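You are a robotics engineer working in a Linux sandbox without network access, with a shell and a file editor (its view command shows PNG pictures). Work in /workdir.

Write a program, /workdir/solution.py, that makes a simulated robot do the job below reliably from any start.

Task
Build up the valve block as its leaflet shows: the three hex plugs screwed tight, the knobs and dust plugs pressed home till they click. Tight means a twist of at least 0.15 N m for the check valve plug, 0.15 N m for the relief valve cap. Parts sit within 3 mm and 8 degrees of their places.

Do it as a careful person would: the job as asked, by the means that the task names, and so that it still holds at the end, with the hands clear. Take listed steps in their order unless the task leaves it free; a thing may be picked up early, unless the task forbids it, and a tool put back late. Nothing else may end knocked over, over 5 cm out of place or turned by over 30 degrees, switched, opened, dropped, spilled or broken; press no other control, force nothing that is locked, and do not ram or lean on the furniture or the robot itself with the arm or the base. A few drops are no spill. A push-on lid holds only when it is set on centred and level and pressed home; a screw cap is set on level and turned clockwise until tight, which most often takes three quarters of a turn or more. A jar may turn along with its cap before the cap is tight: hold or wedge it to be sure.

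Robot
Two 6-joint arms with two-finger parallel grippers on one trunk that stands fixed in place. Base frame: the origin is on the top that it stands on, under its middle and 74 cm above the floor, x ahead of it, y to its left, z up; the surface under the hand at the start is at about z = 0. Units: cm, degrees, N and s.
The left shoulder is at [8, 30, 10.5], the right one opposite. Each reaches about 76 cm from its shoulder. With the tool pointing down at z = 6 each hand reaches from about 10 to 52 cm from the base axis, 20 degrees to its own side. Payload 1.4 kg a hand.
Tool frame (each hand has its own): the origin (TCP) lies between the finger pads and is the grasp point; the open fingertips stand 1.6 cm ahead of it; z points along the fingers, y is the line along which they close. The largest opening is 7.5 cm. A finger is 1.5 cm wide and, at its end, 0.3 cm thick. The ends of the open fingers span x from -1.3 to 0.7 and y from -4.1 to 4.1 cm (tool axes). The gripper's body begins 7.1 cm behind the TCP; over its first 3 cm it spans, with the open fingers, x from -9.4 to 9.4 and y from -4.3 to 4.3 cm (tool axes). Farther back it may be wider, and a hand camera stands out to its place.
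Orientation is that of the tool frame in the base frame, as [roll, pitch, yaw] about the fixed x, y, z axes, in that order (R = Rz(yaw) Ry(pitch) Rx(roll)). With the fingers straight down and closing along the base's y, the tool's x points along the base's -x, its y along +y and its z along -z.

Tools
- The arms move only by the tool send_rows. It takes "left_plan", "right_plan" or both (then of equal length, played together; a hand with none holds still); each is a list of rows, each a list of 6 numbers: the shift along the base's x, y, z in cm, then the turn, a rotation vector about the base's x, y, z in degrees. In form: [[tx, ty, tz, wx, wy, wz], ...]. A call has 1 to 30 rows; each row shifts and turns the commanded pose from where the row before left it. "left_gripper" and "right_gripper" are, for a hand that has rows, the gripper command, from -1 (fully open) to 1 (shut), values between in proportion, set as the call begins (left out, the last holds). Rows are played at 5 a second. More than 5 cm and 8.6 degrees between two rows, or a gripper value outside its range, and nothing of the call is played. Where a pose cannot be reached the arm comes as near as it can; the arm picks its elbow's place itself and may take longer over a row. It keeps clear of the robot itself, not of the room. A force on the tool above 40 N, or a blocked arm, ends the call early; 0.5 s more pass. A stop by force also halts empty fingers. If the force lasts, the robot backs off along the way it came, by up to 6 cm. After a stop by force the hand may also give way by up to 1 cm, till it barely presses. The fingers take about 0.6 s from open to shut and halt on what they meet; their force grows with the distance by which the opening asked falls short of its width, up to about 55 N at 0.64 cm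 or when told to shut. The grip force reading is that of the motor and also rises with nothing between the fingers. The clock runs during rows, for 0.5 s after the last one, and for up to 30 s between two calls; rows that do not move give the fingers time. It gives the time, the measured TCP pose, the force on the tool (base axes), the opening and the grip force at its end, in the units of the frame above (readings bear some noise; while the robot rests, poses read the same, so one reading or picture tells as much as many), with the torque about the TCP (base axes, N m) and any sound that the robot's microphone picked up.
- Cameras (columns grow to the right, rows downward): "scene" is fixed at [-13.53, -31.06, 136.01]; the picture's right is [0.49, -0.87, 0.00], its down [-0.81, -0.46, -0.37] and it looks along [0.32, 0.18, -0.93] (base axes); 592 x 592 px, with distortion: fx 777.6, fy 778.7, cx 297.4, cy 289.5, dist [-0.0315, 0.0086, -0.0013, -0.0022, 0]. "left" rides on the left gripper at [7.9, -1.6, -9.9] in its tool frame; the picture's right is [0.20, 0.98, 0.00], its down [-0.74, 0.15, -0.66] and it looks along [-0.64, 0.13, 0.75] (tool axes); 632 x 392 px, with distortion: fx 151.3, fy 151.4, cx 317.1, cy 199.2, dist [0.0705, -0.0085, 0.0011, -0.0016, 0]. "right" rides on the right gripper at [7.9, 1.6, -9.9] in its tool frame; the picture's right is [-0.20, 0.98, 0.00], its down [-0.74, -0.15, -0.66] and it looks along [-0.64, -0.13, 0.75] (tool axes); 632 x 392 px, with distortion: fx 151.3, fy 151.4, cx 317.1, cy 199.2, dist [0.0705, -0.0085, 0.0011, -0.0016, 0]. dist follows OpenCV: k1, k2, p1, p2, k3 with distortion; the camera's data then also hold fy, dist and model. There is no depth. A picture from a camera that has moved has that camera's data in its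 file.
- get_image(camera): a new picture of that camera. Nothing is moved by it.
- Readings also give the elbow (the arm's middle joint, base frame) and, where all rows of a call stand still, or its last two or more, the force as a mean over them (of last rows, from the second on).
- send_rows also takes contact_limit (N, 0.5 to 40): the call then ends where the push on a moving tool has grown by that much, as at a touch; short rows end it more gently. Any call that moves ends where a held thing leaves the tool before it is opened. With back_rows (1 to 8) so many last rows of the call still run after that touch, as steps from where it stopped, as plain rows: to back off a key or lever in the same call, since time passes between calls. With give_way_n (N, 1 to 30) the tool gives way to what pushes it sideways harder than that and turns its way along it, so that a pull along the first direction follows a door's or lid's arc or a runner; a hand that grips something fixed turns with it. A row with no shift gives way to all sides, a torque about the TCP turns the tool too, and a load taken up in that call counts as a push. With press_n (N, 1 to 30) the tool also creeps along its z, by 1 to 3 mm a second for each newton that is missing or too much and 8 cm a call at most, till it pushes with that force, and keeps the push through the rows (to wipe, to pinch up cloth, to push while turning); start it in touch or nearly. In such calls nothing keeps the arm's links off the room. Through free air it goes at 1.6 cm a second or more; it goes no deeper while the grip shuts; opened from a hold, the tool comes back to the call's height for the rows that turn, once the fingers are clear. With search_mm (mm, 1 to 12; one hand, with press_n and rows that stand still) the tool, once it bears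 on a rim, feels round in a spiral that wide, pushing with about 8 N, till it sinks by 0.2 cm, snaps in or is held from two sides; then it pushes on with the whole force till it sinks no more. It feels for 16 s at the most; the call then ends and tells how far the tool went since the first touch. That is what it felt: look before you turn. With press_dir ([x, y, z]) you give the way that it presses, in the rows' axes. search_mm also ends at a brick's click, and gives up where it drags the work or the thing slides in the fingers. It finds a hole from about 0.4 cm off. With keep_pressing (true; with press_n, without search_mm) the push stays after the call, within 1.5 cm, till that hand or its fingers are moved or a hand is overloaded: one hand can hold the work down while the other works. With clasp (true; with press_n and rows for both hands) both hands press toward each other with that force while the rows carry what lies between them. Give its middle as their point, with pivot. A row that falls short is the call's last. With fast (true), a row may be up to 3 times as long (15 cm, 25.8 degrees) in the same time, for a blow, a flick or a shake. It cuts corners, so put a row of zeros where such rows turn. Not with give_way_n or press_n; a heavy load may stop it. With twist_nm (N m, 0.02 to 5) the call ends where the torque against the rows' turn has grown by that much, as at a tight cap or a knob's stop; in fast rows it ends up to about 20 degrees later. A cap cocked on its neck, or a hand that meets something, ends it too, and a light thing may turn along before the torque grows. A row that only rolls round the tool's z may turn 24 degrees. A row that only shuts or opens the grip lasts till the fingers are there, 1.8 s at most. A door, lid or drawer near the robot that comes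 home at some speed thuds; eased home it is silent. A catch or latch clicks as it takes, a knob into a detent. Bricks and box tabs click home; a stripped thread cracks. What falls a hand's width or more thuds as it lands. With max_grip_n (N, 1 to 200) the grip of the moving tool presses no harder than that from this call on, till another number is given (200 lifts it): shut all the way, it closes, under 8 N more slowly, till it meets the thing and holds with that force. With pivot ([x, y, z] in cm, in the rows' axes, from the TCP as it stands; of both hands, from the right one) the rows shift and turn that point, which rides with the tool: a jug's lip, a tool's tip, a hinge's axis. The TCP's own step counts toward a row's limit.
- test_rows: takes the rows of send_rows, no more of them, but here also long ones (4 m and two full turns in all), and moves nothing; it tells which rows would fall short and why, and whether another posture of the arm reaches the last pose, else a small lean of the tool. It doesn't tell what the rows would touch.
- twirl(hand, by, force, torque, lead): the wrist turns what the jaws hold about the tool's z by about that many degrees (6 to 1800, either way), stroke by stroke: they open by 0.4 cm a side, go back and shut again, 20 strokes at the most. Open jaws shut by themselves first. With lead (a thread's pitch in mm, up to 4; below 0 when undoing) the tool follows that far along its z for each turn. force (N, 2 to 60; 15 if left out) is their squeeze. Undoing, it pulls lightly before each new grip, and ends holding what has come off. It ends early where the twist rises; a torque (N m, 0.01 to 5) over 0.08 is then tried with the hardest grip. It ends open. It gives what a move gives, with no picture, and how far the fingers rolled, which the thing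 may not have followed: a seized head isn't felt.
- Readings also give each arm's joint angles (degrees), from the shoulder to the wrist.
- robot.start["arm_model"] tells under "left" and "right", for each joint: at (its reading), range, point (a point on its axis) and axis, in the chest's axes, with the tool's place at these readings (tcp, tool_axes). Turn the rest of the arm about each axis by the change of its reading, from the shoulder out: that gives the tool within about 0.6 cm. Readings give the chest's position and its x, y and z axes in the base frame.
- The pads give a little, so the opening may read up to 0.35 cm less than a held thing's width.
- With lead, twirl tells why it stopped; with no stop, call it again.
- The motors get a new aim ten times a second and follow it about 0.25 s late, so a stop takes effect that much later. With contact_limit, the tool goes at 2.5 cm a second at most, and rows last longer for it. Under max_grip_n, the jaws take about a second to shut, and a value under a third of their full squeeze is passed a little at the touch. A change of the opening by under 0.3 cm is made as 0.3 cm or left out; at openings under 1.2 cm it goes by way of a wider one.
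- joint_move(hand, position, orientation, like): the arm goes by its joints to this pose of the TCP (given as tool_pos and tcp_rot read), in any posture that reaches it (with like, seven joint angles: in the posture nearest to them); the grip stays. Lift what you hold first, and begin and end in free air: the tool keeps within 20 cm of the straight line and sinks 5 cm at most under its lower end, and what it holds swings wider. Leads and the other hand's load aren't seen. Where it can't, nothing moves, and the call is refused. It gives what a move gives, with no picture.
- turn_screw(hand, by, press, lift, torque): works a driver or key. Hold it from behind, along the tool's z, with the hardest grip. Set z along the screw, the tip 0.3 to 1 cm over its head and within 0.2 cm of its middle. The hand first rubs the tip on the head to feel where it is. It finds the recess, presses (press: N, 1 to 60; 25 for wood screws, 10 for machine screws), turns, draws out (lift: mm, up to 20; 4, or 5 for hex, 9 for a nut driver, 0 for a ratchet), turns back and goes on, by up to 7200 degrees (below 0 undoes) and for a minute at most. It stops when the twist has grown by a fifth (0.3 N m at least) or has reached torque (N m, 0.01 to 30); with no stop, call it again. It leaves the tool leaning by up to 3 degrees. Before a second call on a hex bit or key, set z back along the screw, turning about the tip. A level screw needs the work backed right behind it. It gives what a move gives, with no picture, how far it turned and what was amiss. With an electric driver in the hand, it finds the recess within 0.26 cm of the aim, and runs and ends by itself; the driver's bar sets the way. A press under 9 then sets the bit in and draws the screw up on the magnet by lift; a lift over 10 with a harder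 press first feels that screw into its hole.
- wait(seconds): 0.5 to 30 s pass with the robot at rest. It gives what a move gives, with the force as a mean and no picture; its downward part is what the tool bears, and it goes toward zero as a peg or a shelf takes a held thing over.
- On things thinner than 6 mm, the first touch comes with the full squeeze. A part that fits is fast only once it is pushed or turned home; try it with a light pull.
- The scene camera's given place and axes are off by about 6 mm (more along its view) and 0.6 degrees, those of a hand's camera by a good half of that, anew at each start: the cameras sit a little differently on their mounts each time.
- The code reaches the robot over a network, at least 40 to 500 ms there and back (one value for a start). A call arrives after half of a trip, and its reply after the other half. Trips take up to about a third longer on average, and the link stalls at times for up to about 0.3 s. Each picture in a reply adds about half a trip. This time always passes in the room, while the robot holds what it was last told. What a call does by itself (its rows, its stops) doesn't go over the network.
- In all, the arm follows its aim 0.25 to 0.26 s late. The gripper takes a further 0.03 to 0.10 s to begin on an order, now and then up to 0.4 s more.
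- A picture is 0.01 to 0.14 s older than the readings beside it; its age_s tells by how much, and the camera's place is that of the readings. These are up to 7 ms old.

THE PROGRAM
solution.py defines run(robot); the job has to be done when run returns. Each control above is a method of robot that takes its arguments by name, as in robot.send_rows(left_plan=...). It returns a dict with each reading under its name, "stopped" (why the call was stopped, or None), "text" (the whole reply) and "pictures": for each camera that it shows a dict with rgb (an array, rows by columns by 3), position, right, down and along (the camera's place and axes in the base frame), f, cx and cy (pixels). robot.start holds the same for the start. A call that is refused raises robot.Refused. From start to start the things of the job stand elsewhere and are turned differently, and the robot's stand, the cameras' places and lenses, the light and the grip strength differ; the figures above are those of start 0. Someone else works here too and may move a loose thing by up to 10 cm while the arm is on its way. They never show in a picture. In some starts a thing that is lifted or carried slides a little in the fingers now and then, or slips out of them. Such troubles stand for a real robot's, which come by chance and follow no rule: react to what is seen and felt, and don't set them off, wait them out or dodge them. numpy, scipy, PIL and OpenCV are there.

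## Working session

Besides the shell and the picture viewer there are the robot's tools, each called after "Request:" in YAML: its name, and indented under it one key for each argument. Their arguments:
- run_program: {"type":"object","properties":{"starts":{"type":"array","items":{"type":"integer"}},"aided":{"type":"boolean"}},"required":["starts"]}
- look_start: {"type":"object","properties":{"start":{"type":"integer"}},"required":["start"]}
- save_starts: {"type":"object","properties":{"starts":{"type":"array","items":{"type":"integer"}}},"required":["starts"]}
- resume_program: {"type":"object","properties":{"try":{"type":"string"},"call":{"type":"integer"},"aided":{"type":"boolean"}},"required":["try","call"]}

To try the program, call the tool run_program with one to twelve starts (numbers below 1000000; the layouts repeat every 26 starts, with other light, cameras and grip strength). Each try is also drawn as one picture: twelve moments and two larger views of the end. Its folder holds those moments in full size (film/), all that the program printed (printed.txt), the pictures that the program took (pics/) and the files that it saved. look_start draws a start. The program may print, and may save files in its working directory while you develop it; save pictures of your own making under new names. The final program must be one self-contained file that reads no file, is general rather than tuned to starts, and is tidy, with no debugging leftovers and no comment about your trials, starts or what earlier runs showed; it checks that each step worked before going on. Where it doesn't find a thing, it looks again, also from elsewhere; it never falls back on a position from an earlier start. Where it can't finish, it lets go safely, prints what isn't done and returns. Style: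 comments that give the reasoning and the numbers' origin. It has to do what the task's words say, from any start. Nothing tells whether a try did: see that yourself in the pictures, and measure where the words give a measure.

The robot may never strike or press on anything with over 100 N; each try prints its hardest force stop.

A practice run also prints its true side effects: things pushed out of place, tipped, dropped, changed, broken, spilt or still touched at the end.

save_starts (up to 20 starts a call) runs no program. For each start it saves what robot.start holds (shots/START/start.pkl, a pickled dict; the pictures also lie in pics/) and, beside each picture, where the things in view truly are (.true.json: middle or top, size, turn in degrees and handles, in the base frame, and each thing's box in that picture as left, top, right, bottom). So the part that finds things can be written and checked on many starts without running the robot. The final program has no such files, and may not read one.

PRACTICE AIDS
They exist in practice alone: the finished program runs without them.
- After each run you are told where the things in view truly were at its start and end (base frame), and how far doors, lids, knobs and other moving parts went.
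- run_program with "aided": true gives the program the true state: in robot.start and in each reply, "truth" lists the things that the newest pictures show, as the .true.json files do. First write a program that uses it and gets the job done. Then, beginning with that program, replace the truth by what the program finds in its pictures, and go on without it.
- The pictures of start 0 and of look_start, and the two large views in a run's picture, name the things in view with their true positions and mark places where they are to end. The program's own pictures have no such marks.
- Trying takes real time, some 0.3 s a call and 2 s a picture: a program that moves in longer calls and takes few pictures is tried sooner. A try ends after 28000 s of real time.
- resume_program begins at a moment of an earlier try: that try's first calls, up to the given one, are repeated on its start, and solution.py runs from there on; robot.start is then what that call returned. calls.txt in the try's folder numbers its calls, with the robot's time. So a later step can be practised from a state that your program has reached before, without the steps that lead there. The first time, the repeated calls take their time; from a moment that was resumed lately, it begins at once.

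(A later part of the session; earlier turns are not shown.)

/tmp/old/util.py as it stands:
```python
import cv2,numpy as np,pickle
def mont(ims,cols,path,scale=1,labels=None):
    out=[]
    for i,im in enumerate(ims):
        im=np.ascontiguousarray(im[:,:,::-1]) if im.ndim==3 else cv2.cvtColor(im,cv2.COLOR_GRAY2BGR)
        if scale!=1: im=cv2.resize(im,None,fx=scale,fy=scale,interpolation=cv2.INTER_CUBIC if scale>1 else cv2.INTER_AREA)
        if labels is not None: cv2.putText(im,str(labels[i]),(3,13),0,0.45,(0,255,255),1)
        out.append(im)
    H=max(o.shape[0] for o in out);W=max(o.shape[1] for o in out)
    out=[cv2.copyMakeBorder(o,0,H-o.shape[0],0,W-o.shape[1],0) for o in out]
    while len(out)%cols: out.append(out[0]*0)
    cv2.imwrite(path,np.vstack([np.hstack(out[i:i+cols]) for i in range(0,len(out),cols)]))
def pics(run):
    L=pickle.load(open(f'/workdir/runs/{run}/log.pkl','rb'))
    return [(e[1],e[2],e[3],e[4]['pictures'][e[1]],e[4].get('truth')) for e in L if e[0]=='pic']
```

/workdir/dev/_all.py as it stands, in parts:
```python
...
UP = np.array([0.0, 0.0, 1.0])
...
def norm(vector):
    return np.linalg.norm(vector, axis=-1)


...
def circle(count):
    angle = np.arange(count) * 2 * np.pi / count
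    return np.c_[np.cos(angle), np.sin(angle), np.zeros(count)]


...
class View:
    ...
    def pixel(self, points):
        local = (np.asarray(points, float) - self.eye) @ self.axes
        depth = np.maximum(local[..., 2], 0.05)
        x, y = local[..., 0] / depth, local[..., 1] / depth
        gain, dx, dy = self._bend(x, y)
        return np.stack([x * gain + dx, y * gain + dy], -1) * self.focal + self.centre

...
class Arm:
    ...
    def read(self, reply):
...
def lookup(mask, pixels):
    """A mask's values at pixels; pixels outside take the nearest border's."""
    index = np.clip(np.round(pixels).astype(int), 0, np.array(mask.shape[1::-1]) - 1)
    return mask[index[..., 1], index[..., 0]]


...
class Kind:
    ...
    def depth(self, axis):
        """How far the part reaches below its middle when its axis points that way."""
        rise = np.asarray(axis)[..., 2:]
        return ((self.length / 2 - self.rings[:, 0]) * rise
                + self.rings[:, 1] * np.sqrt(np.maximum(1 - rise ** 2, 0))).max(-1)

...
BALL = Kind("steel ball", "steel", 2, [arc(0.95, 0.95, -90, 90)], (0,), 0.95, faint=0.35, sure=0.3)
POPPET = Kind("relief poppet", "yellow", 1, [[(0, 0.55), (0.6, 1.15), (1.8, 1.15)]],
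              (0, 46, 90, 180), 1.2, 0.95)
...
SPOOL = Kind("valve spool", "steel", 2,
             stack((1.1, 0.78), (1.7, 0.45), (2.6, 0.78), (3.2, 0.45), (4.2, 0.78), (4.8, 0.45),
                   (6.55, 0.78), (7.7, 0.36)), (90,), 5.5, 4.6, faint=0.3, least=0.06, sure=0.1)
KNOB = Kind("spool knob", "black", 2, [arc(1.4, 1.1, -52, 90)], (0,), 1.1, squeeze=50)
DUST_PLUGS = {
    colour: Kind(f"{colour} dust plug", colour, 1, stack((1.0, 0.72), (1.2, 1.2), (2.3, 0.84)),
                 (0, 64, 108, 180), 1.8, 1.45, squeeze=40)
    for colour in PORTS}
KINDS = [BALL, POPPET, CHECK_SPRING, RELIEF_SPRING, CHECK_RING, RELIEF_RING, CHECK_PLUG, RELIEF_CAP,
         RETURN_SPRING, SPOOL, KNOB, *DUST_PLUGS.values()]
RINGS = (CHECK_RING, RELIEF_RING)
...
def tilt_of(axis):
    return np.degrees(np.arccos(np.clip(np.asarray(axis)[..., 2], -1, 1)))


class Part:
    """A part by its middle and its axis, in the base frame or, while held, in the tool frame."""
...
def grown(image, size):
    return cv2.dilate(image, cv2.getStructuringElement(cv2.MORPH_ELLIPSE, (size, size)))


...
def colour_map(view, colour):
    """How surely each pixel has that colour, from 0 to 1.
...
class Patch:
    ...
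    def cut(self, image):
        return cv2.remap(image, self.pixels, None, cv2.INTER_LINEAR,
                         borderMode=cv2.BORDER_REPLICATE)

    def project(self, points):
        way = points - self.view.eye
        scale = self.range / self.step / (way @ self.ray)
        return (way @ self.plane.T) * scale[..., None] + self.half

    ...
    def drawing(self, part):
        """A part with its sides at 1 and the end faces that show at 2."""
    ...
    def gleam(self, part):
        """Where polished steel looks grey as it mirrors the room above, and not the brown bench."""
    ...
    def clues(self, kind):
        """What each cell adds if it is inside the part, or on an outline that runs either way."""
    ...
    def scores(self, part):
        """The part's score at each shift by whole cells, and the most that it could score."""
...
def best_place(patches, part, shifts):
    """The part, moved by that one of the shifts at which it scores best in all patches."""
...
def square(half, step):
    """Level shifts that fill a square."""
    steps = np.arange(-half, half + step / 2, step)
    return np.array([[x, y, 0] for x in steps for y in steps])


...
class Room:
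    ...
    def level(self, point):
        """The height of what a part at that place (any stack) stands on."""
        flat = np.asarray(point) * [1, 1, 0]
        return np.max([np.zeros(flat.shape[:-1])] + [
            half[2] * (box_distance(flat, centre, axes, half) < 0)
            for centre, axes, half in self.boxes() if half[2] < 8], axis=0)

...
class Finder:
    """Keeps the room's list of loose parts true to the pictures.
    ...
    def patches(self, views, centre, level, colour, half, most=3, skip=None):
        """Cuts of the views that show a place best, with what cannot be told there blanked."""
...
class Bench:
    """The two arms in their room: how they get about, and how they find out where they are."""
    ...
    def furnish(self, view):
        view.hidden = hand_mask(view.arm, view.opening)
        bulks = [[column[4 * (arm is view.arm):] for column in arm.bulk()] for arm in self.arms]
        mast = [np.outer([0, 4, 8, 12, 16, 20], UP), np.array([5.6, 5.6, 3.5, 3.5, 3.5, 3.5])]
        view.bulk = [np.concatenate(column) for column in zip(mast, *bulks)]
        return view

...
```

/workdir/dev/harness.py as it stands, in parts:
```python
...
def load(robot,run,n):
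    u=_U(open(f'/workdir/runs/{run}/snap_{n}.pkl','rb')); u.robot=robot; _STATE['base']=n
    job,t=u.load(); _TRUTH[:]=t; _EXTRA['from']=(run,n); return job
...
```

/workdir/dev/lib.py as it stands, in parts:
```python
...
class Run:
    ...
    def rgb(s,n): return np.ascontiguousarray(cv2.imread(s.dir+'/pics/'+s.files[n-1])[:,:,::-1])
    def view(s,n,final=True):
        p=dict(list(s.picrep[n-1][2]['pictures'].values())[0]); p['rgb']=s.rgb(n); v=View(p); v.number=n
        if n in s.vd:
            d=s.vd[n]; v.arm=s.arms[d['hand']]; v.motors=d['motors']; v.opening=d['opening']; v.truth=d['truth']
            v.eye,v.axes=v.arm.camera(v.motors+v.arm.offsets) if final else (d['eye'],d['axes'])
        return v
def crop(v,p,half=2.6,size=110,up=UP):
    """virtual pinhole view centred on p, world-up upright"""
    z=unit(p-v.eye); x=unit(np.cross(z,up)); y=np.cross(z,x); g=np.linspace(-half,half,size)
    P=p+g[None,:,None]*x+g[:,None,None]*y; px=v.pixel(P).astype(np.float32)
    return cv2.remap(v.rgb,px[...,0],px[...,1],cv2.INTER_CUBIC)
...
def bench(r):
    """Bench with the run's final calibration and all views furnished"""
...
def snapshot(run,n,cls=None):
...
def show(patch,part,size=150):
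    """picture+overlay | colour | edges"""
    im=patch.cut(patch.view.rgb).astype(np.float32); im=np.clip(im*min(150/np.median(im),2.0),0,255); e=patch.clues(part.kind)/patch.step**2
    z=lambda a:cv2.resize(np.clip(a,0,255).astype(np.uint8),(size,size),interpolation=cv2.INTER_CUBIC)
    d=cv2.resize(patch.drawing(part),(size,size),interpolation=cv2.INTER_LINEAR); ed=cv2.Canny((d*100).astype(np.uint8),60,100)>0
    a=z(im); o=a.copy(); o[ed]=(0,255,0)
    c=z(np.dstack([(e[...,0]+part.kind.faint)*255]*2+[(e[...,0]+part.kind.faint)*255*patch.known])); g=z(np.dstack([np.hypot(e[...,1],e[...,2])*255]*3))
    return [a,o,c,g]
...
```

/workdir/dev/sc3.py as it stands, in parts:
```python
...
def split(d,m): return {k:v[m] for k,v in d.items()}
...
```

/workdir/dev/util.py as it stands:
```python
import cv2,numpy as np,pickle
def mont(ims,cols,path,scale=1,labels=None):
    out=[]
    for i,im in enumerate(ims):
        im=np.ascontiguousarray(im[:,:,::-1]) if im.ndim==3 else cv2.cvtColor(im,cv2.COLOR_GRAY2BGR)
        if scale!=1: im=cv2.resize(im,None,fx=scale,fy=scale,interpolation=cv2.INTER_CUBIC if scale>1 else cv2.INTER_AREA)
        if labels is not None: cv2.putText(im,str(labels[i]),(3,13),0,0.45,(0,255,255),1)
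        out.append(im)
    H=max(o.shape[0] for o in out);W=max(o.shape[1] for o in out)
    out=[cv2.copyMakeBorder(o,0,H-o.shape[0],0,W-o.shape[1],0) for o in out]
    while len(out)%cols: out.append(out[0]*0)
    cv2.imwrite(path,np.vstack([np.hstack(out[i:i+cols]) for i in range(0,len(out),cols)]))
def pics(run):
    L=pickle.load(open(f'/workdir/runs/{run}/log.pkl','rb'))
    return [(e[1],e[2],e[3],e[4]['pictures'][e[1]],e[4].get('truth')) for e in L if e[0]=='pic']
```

```bash
cd /workdir/dev && cat > t1.py <<'E'
from lib import *
import glob,collections
# statistics: force on long moves with no stop
F=[]
for d in sorted(glob.glob('/workdir/runs/03[1235]_start*')):
    try: r=pickle.load(open(d+'/log.pkl','rb'))
    except Exception as e: continue
    for i,(n,k,q) in enumerate(r['log']):
        if n!='send_rows' : continue
        h='left' if 'left_plan' in k else 'right'; rows=np.array(k[h+'_plan'])
        if norm(rows[:,:3]).sum()>8:
            f=np.array(q[h+'_wrist_force']); rest=0
            for row in rows[::-1]:
                if np.abs(row).max()<1e-3: rest+=1
                else: break
            F.append((norm(f),rest,d[-12:],i+1,f,q['stopped']))
F.sort(key=lambda x:-x[0]); print(len(F))
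for f in F[:30]: print(f)
E
python t1.py; python - <<'E'
import pickle
r=pickle.load(open('/workdir/runs/035_start244/log.pkl','rb'))
n,k,q=r['log'][823]; print(k); print(q['text'])
E
```

```text
5439
(np.float64(22.22003600357119), 2, '033_start197', 934, array([-0.5, -0.8, 22.2]), None)
(np.float64(21.44714433205502), 2, '033_start190', 879, array([-0.9,  1.1, 21.4]), None)
(np.float64(21.280037593951754), 2, '031_start143', 923, array([-1.2,  1.4, 21.2]), None)
(np.float64(20.837706207737934), 2, '032_start166', 1017, array([-0.6,  1.1, 20.8]), None)
(np.float64(19.2566871501824), 2, '031_start143', 835, array([ 0.7,  1.3, 19.2]), None)
(np.float64(18.66708332868314), 2, '035_start240', 958, array([-0.5, -1.5, 18.6]), None)
(np.float64(7.511324783285569), 1, '035_start244', 824, array([-4.1,  4.5, -4.4]), None)
(np.float64(7.418894796396563), 1, '033_start194', 942, array([-4. ,  4.8, -4. ]), None)
(np.float64(7.145628033979938), 4, '035_start237', 796, array([-1.9, -6.7, -1.6]), None)
(np.float64(7.083784299369935), 4, '032_start168', 67, array([-3.9,  5.9, -0.4]), None)
(np.float64(6.9180922225711905), 4, '035_start244', 30, array([-3.9,  4.8, -3.1]), None)
(np.float64(6.90941386804988), 4, '033_start182', 88, array([-1.8, -6.5, -1.5]), None)
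(np.float64(6.836665854054885), 1, '033_start197', 857, array([-2.8,  4.7, -4.1]), None)
(np.float64(6.747592163134936), 4, '032_start160', 56, array([-3.8,  4.7, -3. ]), None)
(np.float64(6.74166151627327), 4, '032_start164', 35, array([-2.7,  5.4, -3. ]), None)
(np.float64(6.717886572427374), 1, '031_start152', 472, array([-2.1,  5.4, -3.4]), None)
(np.float64(6.700746227100382), 2, '035_start240', 959, array([-1.5, -1.3, -6.4]), None)
(np.float64(6.6588287258345975), 1, '032_start160', 575, array([-4.7,  4. , -2.5]), None)
(np.float64(6.636264009214823), 4, '033_start182', 75, array([-2.8, -5.6, -2.2]), None)
(np.float64(6.598484674529448), 4, '032_start166', 651, array([-2.3, -6. , -1.5]), None)
(np.float64(6.5261014396038926), 1, '031_start143', 280, array([-3.9,  4.7, -2.3]), None)
(np.float64(6.476109943476871), 4, '033_start194', 35, array([-3.1,  4.7, -3.2]), None)
(np.float64(6.407807737440318), 4, '031_start134', 32, array([-4.1,  4.5, -2. ]), None)
(np.float64(6.38278935889318), 4, '033_start186', 53, array([-2.9,  4.7, -3.2]), None)
(np.float64(6.360031446463139), 4, '032_start160', 561, array([-4.5,  4.2, -1.6]), None)
(np.float64(6.315853069855251), 0, '031_start130', 1551, array([-4. ,  4.2, -2.5]), None)
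(np.float64(6.307138812488591), 0, '033_start196', 493, array([-4.1,  4.4, -1.9]), None)
(np.float64(6.301587101675261), 1, '035_start236', 92, array([-2.7,  4.9, -2.9]), None)
(np.float64(6.290468980926621), 1, '035_start243', 952, array([-2. ,  4.9, -3.4]), None)
(np.float64(6.252999280345392), 1, '031_start133', 498, array([-2.7, -4.5, -3.4]), None)
{'left_plan': [[-0.2594, -2.8796, -0.7643, 1.1516, 1.1888, -1.6541], [-0.1103, -2.5373, 0.8868, -0.5104, -1.1267, -2.9907], [-0.337, -2.5574, 0.8861, -0.5864, -1.0901, -2.9892], [-0.565, -2.5566, 0.8836, -0.6597, -1.0484, -2.9878], [-0.7923, -2.5349, 0.8795, -0.7302, -1.0019, -2.9867], [-1.8171, -2.6658, 0.5032, 0.1734, 1.324, -6.9066], [-1.8441, -2.291, 0.4477, 0.847, 0.6832, -5.0731], [-2.064, -2.1178, 0.3976, 0.8732, 0.6374, -5.0747], [-2.2652, -1.9212, 0.3468, 0.8971, 0.5912, -5.0758], [-2.4451, -1.7031, 0.2952, 0.9189, 0.5446, -5.0765], [0.0, 0.0, 0.0, 0.0, 0.0, 0.0]]}
time: 1774.5
left_tool_pos: [27.67, -8.21, 15.52]
left_tcp_rot: [-178.0, 14.8, 121.1]
left_wrist_force: [-4.1, 4.5, -4.4]
left_torque: [-0.02, -0.01, 0.03]
left_width: 1.51
left_grasp_force: 27.7
left_joint angles: [59.7, 38.1, 0.0, 45.8, 81.2, 88.2, 0.8]
left_elbow: [15.2, 14.18, 31.32]
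right_tool_pos: [23.85, -28.57, 22.77]
right_tcp_rot: [-177.8, 23.5, -171.6]
right_wrist_force: [0.3, 0.1, 1.1]
right_torque: [0.0, -0.07, 0.01]
right_width: 2.03
right_grasp_force: 0.0
right_joint angles: [6.3, -26.3, 0.0, 100.7, 82.0, 91.3, -1.9]
right_elbow: [-3.61, -31.11, 34.18]
left joints allow a turn about the tool's z of: [120.0, -120.0]
chest position: [0.01, -0.02, 10.5]
chest axes: [[1.0, 0.0, 0.0], [0.0, 1.0, 0.0], [0.0, 0.0, 1.0]]
```

```bash
cd /workdir/dev && W=200 ./n.sh 35 251 0 135 | head -80; cat zoom.py; cat n.sh
```

```text
[41 p18] STOCK
[64 p29] block [26.26 -0.21 6.5 ] able ['right', 'left'] cpu 42
[64 p29] <valve spool [38.48 27.1 4.45] t0 g2.8 m0.39>
[64 p29] <check valve o-ring [22.03 35.34 2.88] t0 g4.2 m0.64>
[64 p29] <valve spool [ 39.79 -26.32 4.45] t0 g0.1 m0.15>
[64 p29] <check valve o-ring [ 22.18 -32.49 2.88] t0 g3.0 m0.49>
[64 p29] <relief valve o-ring [ 33.78 -32.53 2.88] t0 g4.3 m0.57>
[64 p29] <relief valve cap [39.29 0.7 1.6 ] t0 g8.7 m0.81>
[64 p29] <check valve plug [28.06 33.2 3.15] t0 g6.9 m0.79>
[64 p29] <red dust plug [15.76 14.1 1.15] t0 g4.4 m0.78>
[64 p29] <relief spring [20.63 22.25 3.15] t0 g4.9 m0.68>
[64 p29] <spool knob [39.3 7.48 1.25] t0 g4.1 m0.78>
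[64 p29] <check valve plug [ 21.88 -40.1 1.35] t0 g5.5 m0.57>
[64 p29] <blue dust plug [17.48 -1.03 1.15] t0 g3.6 m0.73>
[64 p29] <relief poppet [14.29 25.7 0.9 ] t0 g3.4 m0.71>
[64 p29] <check spring [15.44 -9.6 1. ] t0 g3.3 m0.66>
[64 p29] <check spring [16.49 6.82 1. ] t0 g3.3 m0.62>
[64 p29] <spool knob [ 16.15 -23.87 1.25] t0 g2.8 m0.57>
[64 p29] <return spring [33.8 27.14 2.9 ] t0 g2.2 m0.59>
[64 p29] <return spring [ 34.81 -27.32 2.9 ] t0 g1.6 m0.45>
[64 p29] <steel ball [33.21 -4.61 0.95] t0 g1.1 m0.50>
[64 p29] FIT [relief poppet +0.0] cpu 42
[68 p30] recheck pic30 -> <relief poppet [14.29 25.7 0.9 ] t0 g3.4 m0.71> | truth-belief [-2.59 -9.2 0.1 ] tilt 45 DOUBT
[70 p31] look_at <relief poppet [14.29 25.7 0.9 ] t0 g3.4 m0.71> pic30 -> pic31 | 
[72 p32] look_at <relief poppet [14.29 25.7 0.9 ] t0 g3.4 m0.71> pic30 pic31 -> pic32 | 
[72 p32] recheck pic30 pic31 pic32 -> None | truth-belief [-2.59 -9.2 0.1 ] tilt 45
[72 p32] examine <relief poppet [14.29 25.7 0.9 ] t0 g3.4 m0.71> pic30 -> None | 
[75 p33] recheck pic33 -> <relief poppet [11.86 16.58 0.9 ] t0 g2.5 m0.47> | truth-belief [-0.16 -0.08 0.1 ] tilt 45 DOUBT
[78 p34] look_at <relief poppet [11.86 16.58 0.9 ] t0 g2.5 m0.47> pic33 -> pic34 | 
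[81 p35] look_at <relief poppet [11.86 16.58 0.9 ] t0 g2.5 m0.47> pic33 pic34 -> pic35 | 
[81 p35] recheck pic33 pic34 pic35 -> <relief poppet [11.84 16.56 0.9 ] t0 g3.5 m0.65> | truth-belief [-0.14 -0.06 0.1 ] tilt 45 DOUBT
[81 p35] examine <relief poppet [11.86 16.58 0.9 ] t0 g2.5 m0.47> pic33 -> None | 
[83 p36] recheck pic36 -> <relief poppet [11.7 16.46 0.9 ] t0 g3.3 m0.61> | truth-belief [0. 0.04 0.1 ] tilt 45 DOUBT
[87 p36] touch grip(left tilt 0 op 3.6 direct True askew False risk 0.0 left 0 q [ 64. -17. 142. 55. 90. 24.]) -> -0.2651025957649979 | 
[89 p37] look <relief poppet [11.52 16.59 0.9 ] t0 g3.1 m0.56> shift [-0.05 0.05 0. ] truth-belief [ 0.18 -0.09 0.1 ] tilt 45
[94 p38] in_hand left pic38 -> <relief poppet [-0.47 -0. 1.74] t180 g1.9 m0.45> | shift [-0.42 -0. 0. ]
[94 p38] take <relief poppet [11.52 16.59 0.9 ] t0 g3.3 m0.61> pic36 -> None | pic38 w 2.34 truth-belief(tool) [ 0.15 -0.04 0.16] tilt 46
[97 p39] in_hand left pic39 0.85 -> <relief poppet [-0.44 -0. 1.74] t180 g1.6 m0.36> | shift [0.03 0. 0. ]
[97 p39] hover left [relief poppet +0.0] -> | pic39 w 2.34 truth-belief(tool) [ 0.27 -0.11 0.03] tilt 46 local [ 0.01 -0.04 -0.13]
[100 p39] height -1.13 [23.85 -0.23 5.37] [0.3, 0.5, 1.6] 
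[100 p39] lower left [relief poppet +0.0] -> None | 
[103 p40] has_dropped left [relief poppet +0.0] -> False | 
[103 p40] SEARCH relief poppet [23.86 -0.21 6.5 ]
[103 p40] search relief poppet [23.86 -0.21 6.5 ] -> None | 
[103 p40] !! fit Trouble the relief poppet is not in its seat
[103 p40] RECOVER
[105 p40] FIT [relief poppet +0.0] cpu 52
[107 p40] !! travel Trouble the left arm did not get there
[107 p40] RECOVER
[109 p40] FIT [relief poppet +0.0] cpu 53
[112 p41] recheck pic41 -> <relief poppet [23.49 -0.67 6.2 ] t0 g3.2 m0.59> | truth-belief [ 0.21 0.67 -0.4 ] tilt 46
[114 p42] look <relief poppet [23.49 -0.62 6.2 ] t0 g2.8 m0.52> shift [0. 0.05 0. ] truth-belief [ 0.21 0.62 -0.4 ] tilt 46
[120 p42] STOP right stopped in row 3 (right hand): the held thing left the tool; the commanded pose is now the measured one []
[120 p42] !! take Dropped the relief poppet has left the fingers
[120 p42] RECOVER
[122 p42] SEARCH relief poppet [23.72 -0.39 8.07]
[122 p42] search relief poppet [23.72 -0.39 8.07] -> None | 
[122 p42] STOCK
from lib import *
import sys
def zoom(rn,ns,cols=6,k=2.0,box=(115,235,265,375)):
    r=Run(rn); mont([cv2.resize(r.rgb(n)[box[0]:box[1],box[2]:box[3]],None,fx=k,fy=k,interpolation=cv2.INTER_CUBIC) for n in ns if n<=len(r.files)],cols,'../v/a.png',1,ns)
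if __name__=='__main__': zoom((int(sys.argv[1]),int(sys.argv[2])),eval(sys.argv[3]))
#!/bin/bash
# n.sh run start from to  : notes between calls
awk -v a=$3 -v b=$4 '{c=substr($1,2)+0} c>=a&&c<=b' /workdir/runs/$(printf %03d $1)_start$2/notes.txt | grep -v SNAP | sed -E 's/ +/ /g; s/(plan_grip).*-> /\1 /; s/(take) grip\([^)]*\)/\1/; s/(recheck) <[^>]*>/\1/; s/ [0-9]+s\]/]/' | cut -c1-${W:-190}
```

```bash
cd /workdir/dev && W=200 ./n.sh 35 251 122 400 | head -30; cat > t2.py <<'E'
from lib import *
r=Run((35,251)); ims=[];lab=[]
for n in (33,34,35,36,37):
    v=r.view(n,False); ims.append(crop(v,np.array([11.7,16.5,1.0]),2.6,220)); lab.append(n)
for n in (38,39):
    ims.append(cv2.resize(r.rgb(n)[150:230,280:360],(220,220),interpolation=cv2.INTER_CUBIC)); lab.append(n)
for n in (40,41,42,43,44):
    v=r.view(n,False); ims.append(crop(v,np.array([23.7,-0.2,6.3]),3,220)); lab.append(n)
mont(ims,6,'../v/a.png',1,lab)
E
python t2.py
```

```text
[122 p42] SEARCH relief poppet [23.72 -0.39 8.07]
[122 p42] search relief poppet [23.72 -0.39 8.07] -> None | 
[122 p42] STOCK
[157 p59] FIT [relief poppet +0.0] cpu 79
[157 p59] SEARCH relief poppet None
[157 p59] STOCK
[198 p78] search relief poppet None -> None | 
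[198 p78] !! fetch Trouble no relief poppet could be taken
[198 p78] RECOVER
[200 p78] FIT [relief poppet +0.0] cpu 101
[200 p78] SEARCH relief poppet None
[200 p78] STOCK
[238 p96] search relief poppet None -> None | 
[238 p96] !! fetch Trouble no relief poppet could be taken
[238 p96] RECOVER
[239 p96] FIT [relief poppet +0.0] cpu 129
[239 p96] SEARCH relief poppet None
[239 p96] STOCK
[276 p114] search relief poppet None -> None | 
[276 p114] !! fetch Trouble no relief poppet could be taken
[276 p114] RECOVER
[278 p114] STOCK
[299 p124] !! travel Trouble there is no clear way
[319 p134] FIT [relief poppet +0.0] cpu 179
[319 p134] SEARCH relief poppet None
[319 p134] STOCK
[354 p151] !! travel Trouble there is no clear way
[355 p152] search relief poppet None -> None | 
[355 p152] !! fetch Trouble no relief poppet could be taken
[355 p152] RECOVER
```

View /workdir/v/a.png

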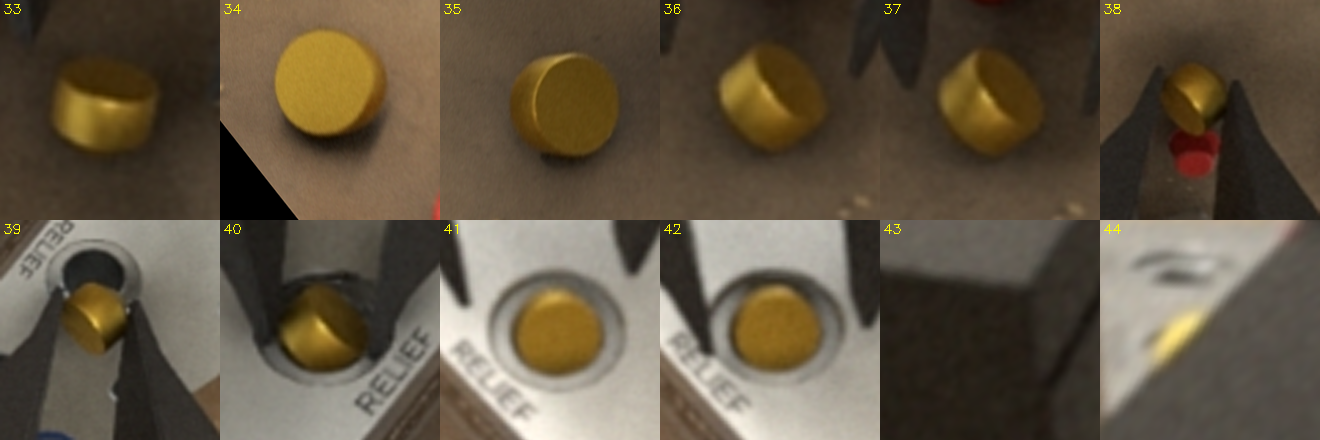

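```bash
cd /workdir/dev && export OMP_NUM_THREADS=1 && cat > t3.py <<'E'
from lib import *
r=Run((35,251)); b=bench(r); f=Finder(b.room); b.room.surveyed=True; b.room.leaflets=[]
V={v.number:v for v in b.views}
print([t for t in V[36].truth if 'poppet' in t['name']])
def test(ns,spot):
    P=f.patches([V[n] for n in ns],np.r_[spot,1.1],0,'yellow',2.1,most=5)
    print(ns,[round(p.range) for p in P])
    k=POPPET; sh=square(1.0,0.1)
    for tilt in (0,46,90,180):
        res=[]
        for az in (range(0,360,10) if tilt in(46,90) else [0]):
            ax=np.array([np.sin(np.radians(tilt))*np.cos(np.radians(az)),np.sin(np.radians(tilt))*np.sin(np.radians(az)),np.cos(np.radians(tilt))])
            p=best_place(P,Part(k,np.r_[spot,k.depth(ax)],ax),sh); res.append((round(p.gain,2),az,round(p.match,2),p))
        res.sort(key=lambda x:-x[0]); print(tilt,[x[:3] for x in res[:5]], [round(best_place([q],res[0][3],sh).gain,2) for q in P])
        yield [im for q in P[:3] for im in show(q,best_place([q],res[0][3],sh),110)[1::2]]
rows=list(test([33,34,35],np.array([11.8,16.5])))[:2]+list(test([36,37,34],np.array([11.8,16.5])))[:2]
mont([im for row in rows for im in row],6,'../v/a.png',1)
E
python t3.py
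```

```text
[{'name': 'relief poppet', 'centre': [11.7, 16.5, 1.0], 'size': [2.3, 2.3, 1.8], 'yaw': 12.0, 'tilt': 45, 'foot_top_z': [-0.8, 2.8]}]
[33, 34, 35] [13, 17, 18]
0 [(np.float64(3.04), 0, np.float64(0.57))] [np.float64(3.8), np.float64(3.67), np.float64(3.51)]
46 [(np.float64(3.23), 250, np.float64(0.61)), (np.float64(3.2), 260, np.float64(0.61)), (np.float64(3.14), 240, np.float64(0.59)), (np.float64(3.09), 270, np.float64(0.6)), (np.float64(2.95), 230, np.float64(0.56))] [np.float64(4.24), np.float64(3.75), np.float64(4.11)]
90 [(np.float64(2.63), 100, np.float64(0.57)), (np.float64(2.61), 90, np.float64(0.56)), (np.float64(2.61), 110, np.float64(0.57)), (np.float64(2.59), 260, np.float64(0.54)), (np.float64(2.58), 130, np.float64(0.58))] [np.float64(3.77), np.float64(2.9), np.float64(3.17)]
180 [(np.float64(2.14), 0, np.float64(0.44))] [np.float64(2.88), np.float64(3.12), np.float64(3.52)]
[36, 37, 34] [13, 16, 17]
0 [(np.float64(3.14), 0, np.float64(0.58))] [np.float64(3.84), np.float64(3.18), np.float64(3.33)]
46 [(np.float64(3.18), 260, np.float64(0.62)), (np.float64(3.16), 250, np.float64(0.6)), (np.float64(3.06), 270, np.float64(0.61)), (np.float64(3.04), 240, np.float64(0.58)), (np.float64(2.95), 230, np.float64(0.56))] [np.float64(4.33), np.float64(3.83), np.float64(3.93)]
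90 [(np.float64(2.71), 90, np.float64(0.58)), (np.float64(2.7), 100, np.float64(0.56)), (np.float64(2.69), 110, np.float64(0.55)), (np.float64(2.69), 290, np.float64(0.56)), (np.float64(2.69), 350, np.float64(0.57))] [np.float64(3.79), np.float64(2.81), np.float64(2.88)]
180 [(np.float64(1.91), 0, np.float64(0.39))] [np.float64(2.46), np.float64(3.16), np.float64(3.15)]
```

View /workdir/v/a.png

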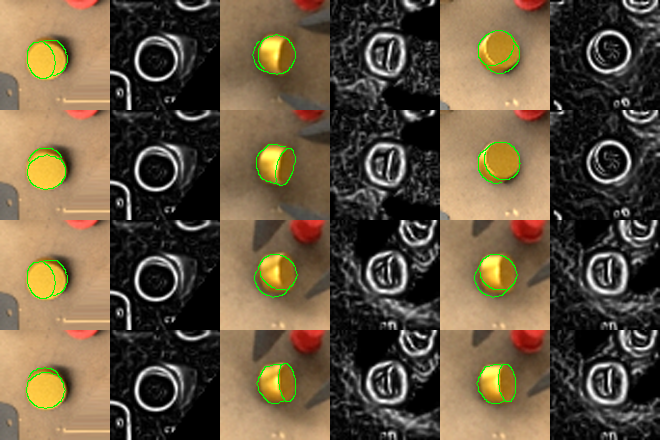

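```bash
cd /workdir/dev && export OMP_NUM_THREADS=1 && ls ../runs | awk -F_ '{print $1}' | sort | uniq -c | tr '\n' ' '; df -h /workdir | tail -1; cat > poseset.py <<'E'
from lib import *
import glob,os
KN={k.name:k for k in KINDS}
def kind_of(name):
    return next((k for k in KINDS if k.name.endswith(name) or name.endswith(k.name)),None)
cases=[]
for d in sorted(glob.glob('/workdir/runs/0[23]*_start*')):
    if not os.path.exists(d+'/log.pkl'): continue
    try: L=pickle.load(open(d+'/log.pkl','rb'))
    except Exception: continue
    if 'from' in L['extra'] or 'offsets' not in L['extra'] or not glob.glob(d+'/snap_*'): continue
    G={}
    for v in L['views']:
        for t in (v['truth'] or []):
            k=kind_of(t['name'])
            if k is None or k in (BALL,KNOB,SPOOL,*RINGS): continue
            c=np.array(t['centre'])
            if c[2]>4.2 or v.get('load'): continue
            if norm(c-v['eye'])<23: G.setdefault((k.name,tuple(np.round(c,1)),round(t['tilt']/4)*4),[]).append(v['number'])
    for (name,c,tilt),ns in G.items():
        if len(ns)>=2: cases.append((os.path.basename(d),name,c,tilt,ns))
pickle.dump(cases,open('poseset.pkl','wb'))
import collections
print(len(cases)); print(sorted(collections.Counter((c[1],c[3]) for c in cases).items()))
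E
python poseset.py
```

```text
      1 002       1 004       1 005       2 006       1 007       1 008       3 009       8 010       2 011       1 012       1 013       1 014       1 015       1 016       1 017       1 018       1 019       1 020       1 021       1 022       1 023       1 024       1 025       1 026       1 027       6 028       8 029       3 030      10 031      10 032      10 033      12 034      10 035 /dev/vda        252G  9.7G   72G  12% /
940
[(('check spring', 0), 143), (('check spring', 4), 73), (('check spring', 8), 15), (('check spring', 88), 4), (('check valve plug', 0), 120), (('check valve plug', 16), 3), (('check valve plug', 56), 6), (('check valve plug', 108), 8), (('check valve plug', 180), 1), (('red dust plug', 0), 62), (('red dust plug', 60), 1), (('red dust plug', 108), 2), (('relief poppet', 0), 141), (('relief poppet', 44), 2), (('relief poppet', 48), 8), (('relief poppet', 88), 2), (('relief spring', 0), 95), (('relief spring', 88), 26), (('relief spring', 180), 15), (('relief valve cap', 0), 2), (('return spring', 0), 206), (('return spring', 88), 5)]
```

```bash
cd /workdir/dev && export OMP_NUM_THREADS=1 && python - <<'E'
import pickle
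L=pickle.load(open('/workdir/runs/035_start240/log.pkl','rb'))
S={}
for v in L['views']:
    for t in v['truth'] or []: S.setdefault(t['name'],t)
for t in S.values(): print(t)
E
```

```text
{'name': 'steel ball', 'centre': [33.6, -8.6, 1.0], 'size': [1.9, 1.9, 1.9], 'yaw': 49.0, 'tilt': 0, 'foot_top_z': [0.0, 1.9]}
{'name': 'check spring', 'centre': [18.9, 10.4, 1.0], 'size': [1.8, 1.7, 2.0], 'yaw': 11.0, 'tilt': 0, 'foot_top_z': [0.0, 2.0]}
{'name': 'check valve o-ring', 'centre': [21.9, 34.3, 2.9], 'size': [3.3, 3.3, 0.6], 'yaw': -90.0, 'tilt': 0, 'foot_top_z': [2.6, 3.2]}
{'name': 'return spring', 'centre': [29.7, 12.7, 1.1], 'size': [1.4, 1.4, 2.2], 'yaw': -169.0, 'tilt': 0, 'foot_top_z': [0.0, 2.2]}
{'name': 'valve spool', 'centre': [39.3, 28.1, 4.5], 'size': [1.6, 1.6, 7.7], 'yaw': -90.0, 'tilt': 0, 'foot_top_z': [0.6, 8.3]}
{'name': 'relief poppet', 'centre': [35.8, 32.8, 2.7], 'size': [2.3, 2.3, 1.8], 'yaw': 16.0, 'tilt': 0, 'foot_top_z': [1.8, 3.6]}
{'name': 'relief spring', 'centre': [16.1, 28.2, 1.4], 'size': [2.2, 2.1, 2.7], 'yaw': -64.0, 'tilt': 0, 'foot_top_z': [0.0, 2.7]}
{'name': 'relief valve o-ring', 'centre': [34.6, -33.2, 2.9], 'size': [3.7, 3.7, 0.6], 'yaw': -91.0, 'tilt': 0, 'foot_top_z': [2.6, 3.2]}
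{'name': 'check valve plug', 'centre': [41.1, 1.8, 1.4], 'size': [3.6, 3.5, 2.7], 'yaw': -155.0, 'tilt': 0, 'foot_top_z': [0.0, 2.7]}
{'name': 'spool knob', 'centre': [34.2, 22.5, 3.1], 'size': [2.8, 2.8, 2.5], 'yaw': -122.0, 'tilt': 0, 'foot_top_z': [1.8, 4.3]}
{'name': 'dust plug', 'centre': [41.7, -6.3, 1.2], 'size': [2.4, 2.3, 2.3], 'yaw': -112.0, 'tilt': 0, 'foot_top_z': [0.0, 2.3]}
```

```bash
cd /workdir/dev && export OMP_NUM_THREADS=1 && sed -i "s/if k is None or k in/if k is not None and 'dust' in k.name and False: pass\n            if k is None or k in/" poseset.py && cat > posecache.py <<'E'
from lib import *
import glob,collections,random
cases=pickle.load(open('poseset.pkl','rb')); random.seed(1); random.shuffle(cases)
KN={k.name:k for k in KINDS}; cnt=collections.Counter(); use=[]
for c in cases:
    up=c[3]<12 or (c[3]>170 and KN[c[1]].reversible)
    if up:
        if len(c[4])<3: continue
        cnt[c[1]]+=1
        if cnt[c[1]]>(60 if c[1] in('relief poppet','check valve plug','red dust plug') else 25): continue
    use.append(c)
use.sort(); out=[]; cur=None
for run,name,c,tilt,ns in use:
    if run!=cur:
        cur=run
        try:
            r=Run(run); first=min(int(f.split('_')[-1][:-4]) for f in glob.glob(r.dir+'/snap_*')); job,_=snapshot(run,first)
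            room=job.room; room.parts=[]; room.fitted=[]; f=Finder(room); b=Bench.__new__(Bench); b.arms=list(r.arms.values()); VV={}
            for a in b.arms: a.tint=next(x for x in job.arms if x.hand==a.hand).tint
            ok=True
        except Exception as e: print(run,'skip',repr(e)[:80]); ok=False
    if not ok: continue
    V=[]
    for n in ns:
        if n not in VV:
            last=[e for e in r.log[:r.vd[n]['call']] if 'left_tool_pos' in e[2]]
            for a in b.arms: a.read(last[-1][2])
            VV[n]=b.furnish(r.view(n,r.vd[n]['call']<first-25))
        V.append(VV[n])
    k=KN[name]; c=np.array(c); level=float(room.level(c))
    if 'dust' in name:
        px=V[0].pixel(c)[None]; k=max(DUST_PLUGS.values(),key=lambda k:sum(lookup(grown(colour_map(v,k.colour),5),v.pixel(c)[None])[0] for v in V))
    if abs(c[2]-level-1.2)>0.6: continue
    P=f.patches(V,np.r_[c[:2],level+1.1],level,k.colour,np.hypot(k.length/2,k.radius)+0.6,most=5)
    if len(P)<2: continue
    axes=[]
    for t in np.radians(k.rests):
        axes+=list(np.sin(t)*circle(1 if np.sin(t)<0.01 else 24)[:12 if k.reversible else None]+np.cos(t)*UP)
    S=[];C=[];M=[]
    for p in P:
        parts=[Part(k,np.r_[c[:2],level+k.depth(a)],a) for a in axes]
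        x=[p.scores(q) for q in parts]; S.append([s for s,_ in x]); M.append([m for _,m in x])
        p.BAND=0.0; C.append([p.scores(q)[0] for q in parts])
    sh=square(1.0,0.1); mv=[p.project(c+sh)-p.project(c)+p.SLACK for p in P]
    out.append(dict(run=run,kind=k.name,tilt=tilt,c=c,axes=np.array(axes),S=np.float16(S),C=np.float16(C),M=np.array(M),mv=np.float32(mv),range=[p.range for p in P],ray=[p.ray for p in P],pics=[p.view.number for p in P]))
pickle.dump(out,open('posecache.pkl','wb')); print(len(out))
E
time python posecache.py
```

```text
235
real	4m0.441s
user	3m48.456s
sys	0m3.244s
```

```bash
cd /workdir/dev && export OMP_NUM_THREADS=1 && cat > poseeval.py <<'E'
from lib import *
import collections,itertools,random
D=pickle.load(open('posecache.pkl','rb'))
def per_view(d,wc,we,blend):
    S=np.float32(d['S']);C=np.float32(d['C']); X=wc*C+we*(S-C)
    return np.array([[map_coordinates(blend(x),m.T[::-1],order=1,mode='nearest') for x in Xv] for Xv,m in zip(X,d['mv'])])
def ev(name,wc,we,blend,nv=3):
    R=[]
    for d in D:
        T=per_view(d,wc,we,blend); tl=tilt_of(d['axes']); truth=d['tilt']
        if truth>170 and 'spring' in d['kind']: truth=0
        if truth in(16,): continue
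        good=np.abs(tl-truth)<14
        n=len(T); combos=[c for c in itertools.combinations(range(n),min(nv,n))]
        for cb in combos[:6]:
            g=T[list(cb)].mean(0).max(1); R.append((d['kind'],truth>14,g[good].max()/g[~good].max(),d['run'],d['tilt'],d['c']))
    out=f'{name:26s}'
    for tilted in (False,True):
        x=np.array([r[2] for r in R if r[1]==tilted]); out+=f" | {'tilt' if tilted else 'up'} n{len(x)} wrong {np.mean(x<1):.3f} q1/5/25/50 {np.round(np.percentile(x,[1,5,25,50]),2)}"
    print(out,flush=True); return R
cur=lambda s:(s+2*grown(s,5))/3
if __name__=='__main__':
    ev('current',1,1,cur)
    ev('g9',1,1,lambda s:grown(s,9))
    ev('g5+g9',1,1,lambda s:(grown(s,5)+2*grown(s,9))/3)
    ev('g9 edges2',1,2,lambda s:grown(s,9))
    ev('g9 edges only',0,1,lambda s:grown(s,9))
    ev('g13',1,1,lambda s:grown(s,13))
    ev('g9 1view',1,1,lambda s:grown(s,9),1)
    ev('cur 1view',1,1,cur,1)
E
time python poseeval.py
```

```text
current                    | up n754 wrong 0.011 q1/5/25/50 [1.   1.03 1.07 1.13] | tilt n191 wrong 0.042 q1/5/25/50 [0.83 1.01 1.09 1.23]
g9                         | up n754 wrong 0.015 q1/5/25/50 [1.   1.03 1.08 1.14] | tilt n191 wrong 0.026 q1/5/25/50 [0.85 1.02 1.1  1.23]
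g5+g9                      | up n754 wrong 0.015 q1/5/25/50 [1.   1.03 1.08 1.14] | tilt n191 wrong 0.021 q1/5/25/50 [0.87 1.04 1.09 1.23]
g9 edges2                  | up n754 wrong 0.015 q1/5/25/50 [0.99 1.03 1.1  1.18] | tilt n191 wrong 0.042 q1/5/25/50 [0.97 1.01 1.12 1.29]
g9 edges only              | up n754 wrong 0.019 q1/5/25/50 [0.98 1.04 1.13 1.29] | tilt n191 wrong 0.073 q1/5/25/50 [-2.09  0.96  1.18  1.56]
g13                        | up n754 wrong 0.015 q1/5/25/50 [1.   1.03 1.08 1.14] | tilt n191 wrong 0.026 q1/5/25/50 [0.85 1.02 1.09 1.23]
g9 1view                   | up n708 wrong 0.096 q1/5/25/50 [0.9  0.97 1.05 1.12] | tilt n216 wrong 0.069 q1/5/25/50 [0.82 0.97 1.1  1.21]
cur 1view                  | up n708 wrong 0.102 q1/5/25/50 [0.88 0.98 1.05 1.12] | tilt n216 wrong 0.069 q1/5/25/50 [0.82 0.96 1.1  1.23]/workdir/dev/poseeval.py:16: RuntimeWarning: divide by zero encountered in scalar divide
  g=T[list(cb)].mean(0).max(1); R.append((d['kind'],truth>14,g[good].max()/g[~good].max(),d['run'],d['tilt'],d['c']))

real	0m9.992s
user	0m9.543s
sys	0m0.395s
```

```bash
cd /workdir/dev && export OMP_NUM_THREADS=1 && cat > t4.py <<'E'
from poseeval import *
import warnings; warnings.simplefilter('ignore')
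for nm,we,bl in (('cur',1,cur),('g5+g9 e1.5',1.5,lambda s:(grown(s,5)+2*grown(s,9))/3)):
    R=ev(nm,1,we,bl)
    G=collections.defaultdict(list)
    for r in R: G[(r[0],r[1])].append(r[2])
    for k,v in sorted(G.items()): print('   ',k,len(v),np.round(np.percentile(v,[0,5,25,50]),2))
    G=collections.defaultdict(list)
    for r in R:
        if r[2]<1.02: G[(r[0],r[3],r[4],tuple(r[5].tolist()))].append(round(float(r[2]),2))
    for k,v in G.items(): print('      ',k,v)
E
python t4.py
```

```text
cur                        | up n754 wrong 0.011 q1/5/25/50 [1.   1.03 1.07 1.13] | tilt n191 wrong 0.042 q1/5/25/50 [0.83 1.01 1.09 1.23]
    ('blue dust plug', False) 10 [1.09 1.1  1.12 1.13]
    ('blue dust plug', True) 13 [1.1  1.11 1.17 1.2 ]
    ('check spring', False) 43 [1.22 1.25 1.4  1.49]
    ('check spring', True) 4 [1.13 1.13 1.13 1.28]
    ('check valve plug', False) 234 [1.   1.03 1.12 1.22]
    ('check valve plug', True) 53 [-96.58   0.87   1.23   1.52]
    ('red dust plug', False) 265 [1.   1.02 1.05 1.07]
    ('relief poppet', False) 92 [0.95 0.99 1.07 1.12]
    ('relief poppet', True) 62 [0.98 1.01 1.06 1.08]
    ('relief spring', False) 30 [1.22 1.27 1.39 1.59]
    ('relief spring', True) 41 [1.09 1.11 1.17 1.41]
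    ('relief valve cap', False) 4 [1.13 1.13 1.13 1.14]
    ('return spring', False) 76 [1.29 1.48 1.66 1.81]
    ('return spring', True) 18 [1.6  1.65 2.46 2.62]
       ('red dust plug', '027_start3', 0, (14.5, 20.2, 1.2)) [1.01]
       ('check valve plug', '028_start115', 0, (18.2, -19.8, 1.4)) [1.02]
       ('red dust plug', '029_start113', 0, (13.9, -9.1, 1.2)) [1.01, 1.01, 1.0]
       ('check valve plug', '031_start130', 56, (10.0, 9.7, 1.5)) [0.78]
       ('red dust plug', '031_start134', 0, (16.5, -39.1, 1.2)) [1.01]
       ('relief poppet', '031_start149', 0, (40.1, 9.7, 0.9)) [1.0, 1.02, 1.01]
       ('red dust plug', '032_start157', 0, (13.4, 31.3, 1.2)) [1.01]
       ('check valve plug', '032_start164', 0, (17.9, -8.5, 1.4)) [1.01]
       ('relief poppet', '032_start166', 88, (13.4, 3.6, 1.2)) [1.01, 1.01]
       ('check valve plug', '032_start168', 0, (30.4, -37.5, 3.2)) [1.0, 1.02, 1.01]
       ('check valve plug', '032_start168', 0, (30.5, -37.6, 3.2)) [1.0]
       ('red dust plug', '032_start170', 0, (34.5, 6.6, 1.2)) [1.01, 1.0]
       ('check valve plug', '033_start182', 108, (39.0, -40.4, 1.7)) [-96.58]
       ('relief poppet', '033_start183', 0, (40.5, -0.9, 0.9)) [0.95]
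       ('relief poppet', '033_start186', 88, (27.9, -9.5, 3.0)) [1.01, 0.98]
       ('red dust plug', '033_start187', 0, (11.9, 10.0, 1.2)) [1.0]
       ('check valve plug', '033_start194', 56, (17.0, 12.3, 1.5)) [0.89, 0.84, 0.94]
       ('check valve plug', '033_start194', 56, (17.5, 13.1, 1.5)) [1.02, 1.0]
       ('relief poppet', '033_start197', 0, (21.3, -50.5, 0.9)) [0.97, 0.98, 1.02, 0.96]
       ('red dust plug', '035_start235', 0, (13.4, 31.3, 1.2)) [1.02, 1.02]
       ('relief poppet', '035_start243', 0, (13.7, 2.2, 0.9)) [0.96]
       ('relief poppet', '035_start251', 44, (11.7, 16.5, 1.0)) [0.99]
g5+g9 e1.5                 | up n754 wrong 0.015 q1/5/25/50 [1.   1.03 1.09 1.17] | tilt n191 wrong 0.037 q1/5/25/50 [0.95 1.02 1.11 1.25]
    ('blue dust plug', False) 10 [1.11 1.11 1.13 1.15]
    ('blue dust plug', True) 13 [1.12 1.12 1.17 1.22]
    ('check spring', False) 43 [1.3  1.34 1.52 1.63]
    ('check spring', True) 4 [1.12 1.12 1.14 1.35]
    ('check valve plug', False) 234 [0.99 1.05 1.18 1.3 ]
    ('check valve plug', True) 53 [0.84 0.97 1.32 1.68]
    ('red dust plug', False) 265 [0.98 1.02 1.06 1.09]
    ('relief poppet', False) 92 [0.95 0.99 1.09 1.14]
    ('relief poppet', True) 62 [0.99 1.01 1.06 1.1 ]
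    ('relief spring', False) 30 [1.24 1.33 1.47 1.74]
    ('relief spring', True) 41 [1.13 1.16 1.23 1.46]
    ('relief valve cap', False) 4 [1.18 1.18 1.18 1.19]
    ('return spring', False) 76 [1.29 1.56 1.76 1.88]
    ('return spring', True) 18 [1.61 1.73 2.51 2.7 ]
       ('red dust plug', '027_start3', 0, (14.5, 20.2, 1.2)) [0.98]
       ('check valve plug', '028_start115', 0, (18.2, -19.8, 1.4)) [1.02]
       ('red dust plug', '029_start113', 0, (13.9, -9.1, 1.2)) [1.01, 1.01, 1.0]
       ('check valve plug', '031_start130', 56, (10.0, 9.7, 1.5)) [0.84]
       ('red dust plug', '031_start134', 0, (16.5, -39.1, 1.2)) [1.01]
       ('check valve plug', '032_start164', 0, (17.9, -8.5, 1.4)) [1.02]
       ('check valve plug', '032_start168', 0, (30.4, -37.5, 3.2)) [0.99, 1.02, 1.01]
       ('check valve plug', '032_start168', 0, (30.5, -37.6, 3.2)) [1.01]
       ('red dust plug', '032_start170', 0, (34.5, 6.6, 1.2)) [1.01, 1.02, 1.02, 0.99]
       ('relief poppet', '033_start183', 0, (40.5, -0.9, 0.9)) [0.95]
       ('relief poppet', '033_start186', 88, (27.9, -9.5, 3.0)) [0.99, 1.01]
       ('red dust plug', '033_start187', 0, (11.9, 10.0, 1.2)) [1.0]
       ('check valve plug', '033_start194', 56, (17.0, 12.3, 1.5)) [0.98, 0.95, 0.93]
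       ('relief poppet', '033_start197', 48, (18.8, -50.2, 1.0)) [1.01, 0.99, 1.0]
       ('relief poppet', '033_start197', 0, (21.3, -50.5, 0.9)) [0.97, 0.97, 1.0, 0.96, 1.02, 1.01]
       ('relief poppet', '035_start243', 0, (13.7, 2.2, 0.9)) [0.95]
```

```bash
cd /workdir/dev && export OMP_NUM_THREADS=1 && python - <<'E'
s=open('posecache.py').read()
a=s.index("    S=[];C=[];M=[]"); b=s.index("    sh=square")
s=s[:a]+'''    Dr=[];Gl=[];Ax=[]
    for p in P:
        parts=[Part(k,np.r_[c[:2],level+k.depth(a)],a) for a in axes]
        Dr.append([np.uint8(p.drawing(q)*100+.5) for q in parts]); Ax.append([p.plane@q.axis for q in parts])
        if k.colour=='steel': Gl.append([np.uint8(p.gleam(q)*100+.5) for q in parts])
'''+s[b:]
s=s.replace("S=np.float16(S),C=np.float16(C),M=np.array(M)","Dr=np.array(Dr),Gl=np.array(Gl),Ax=np.array(Ax),rgb=[p.cut(p.view.rgb) for p in P],clues=[p.clues(k) for p in P],known=[p.known for p in P]").replace("posecache.pkl","posecache2.pkl")
s=s.replace("else 25): continue","else 8): continue")
open('posecache2.py','w').write(s)
E
time python posecache2.py; ls -la posecache2.pkl
```

```text
206
-rw-r--r-- 1 agent agent 292310383 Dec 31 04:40 posecache2.pkl
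real	1m32.744s
user	1m29.336s
sys	0m2.911s
```

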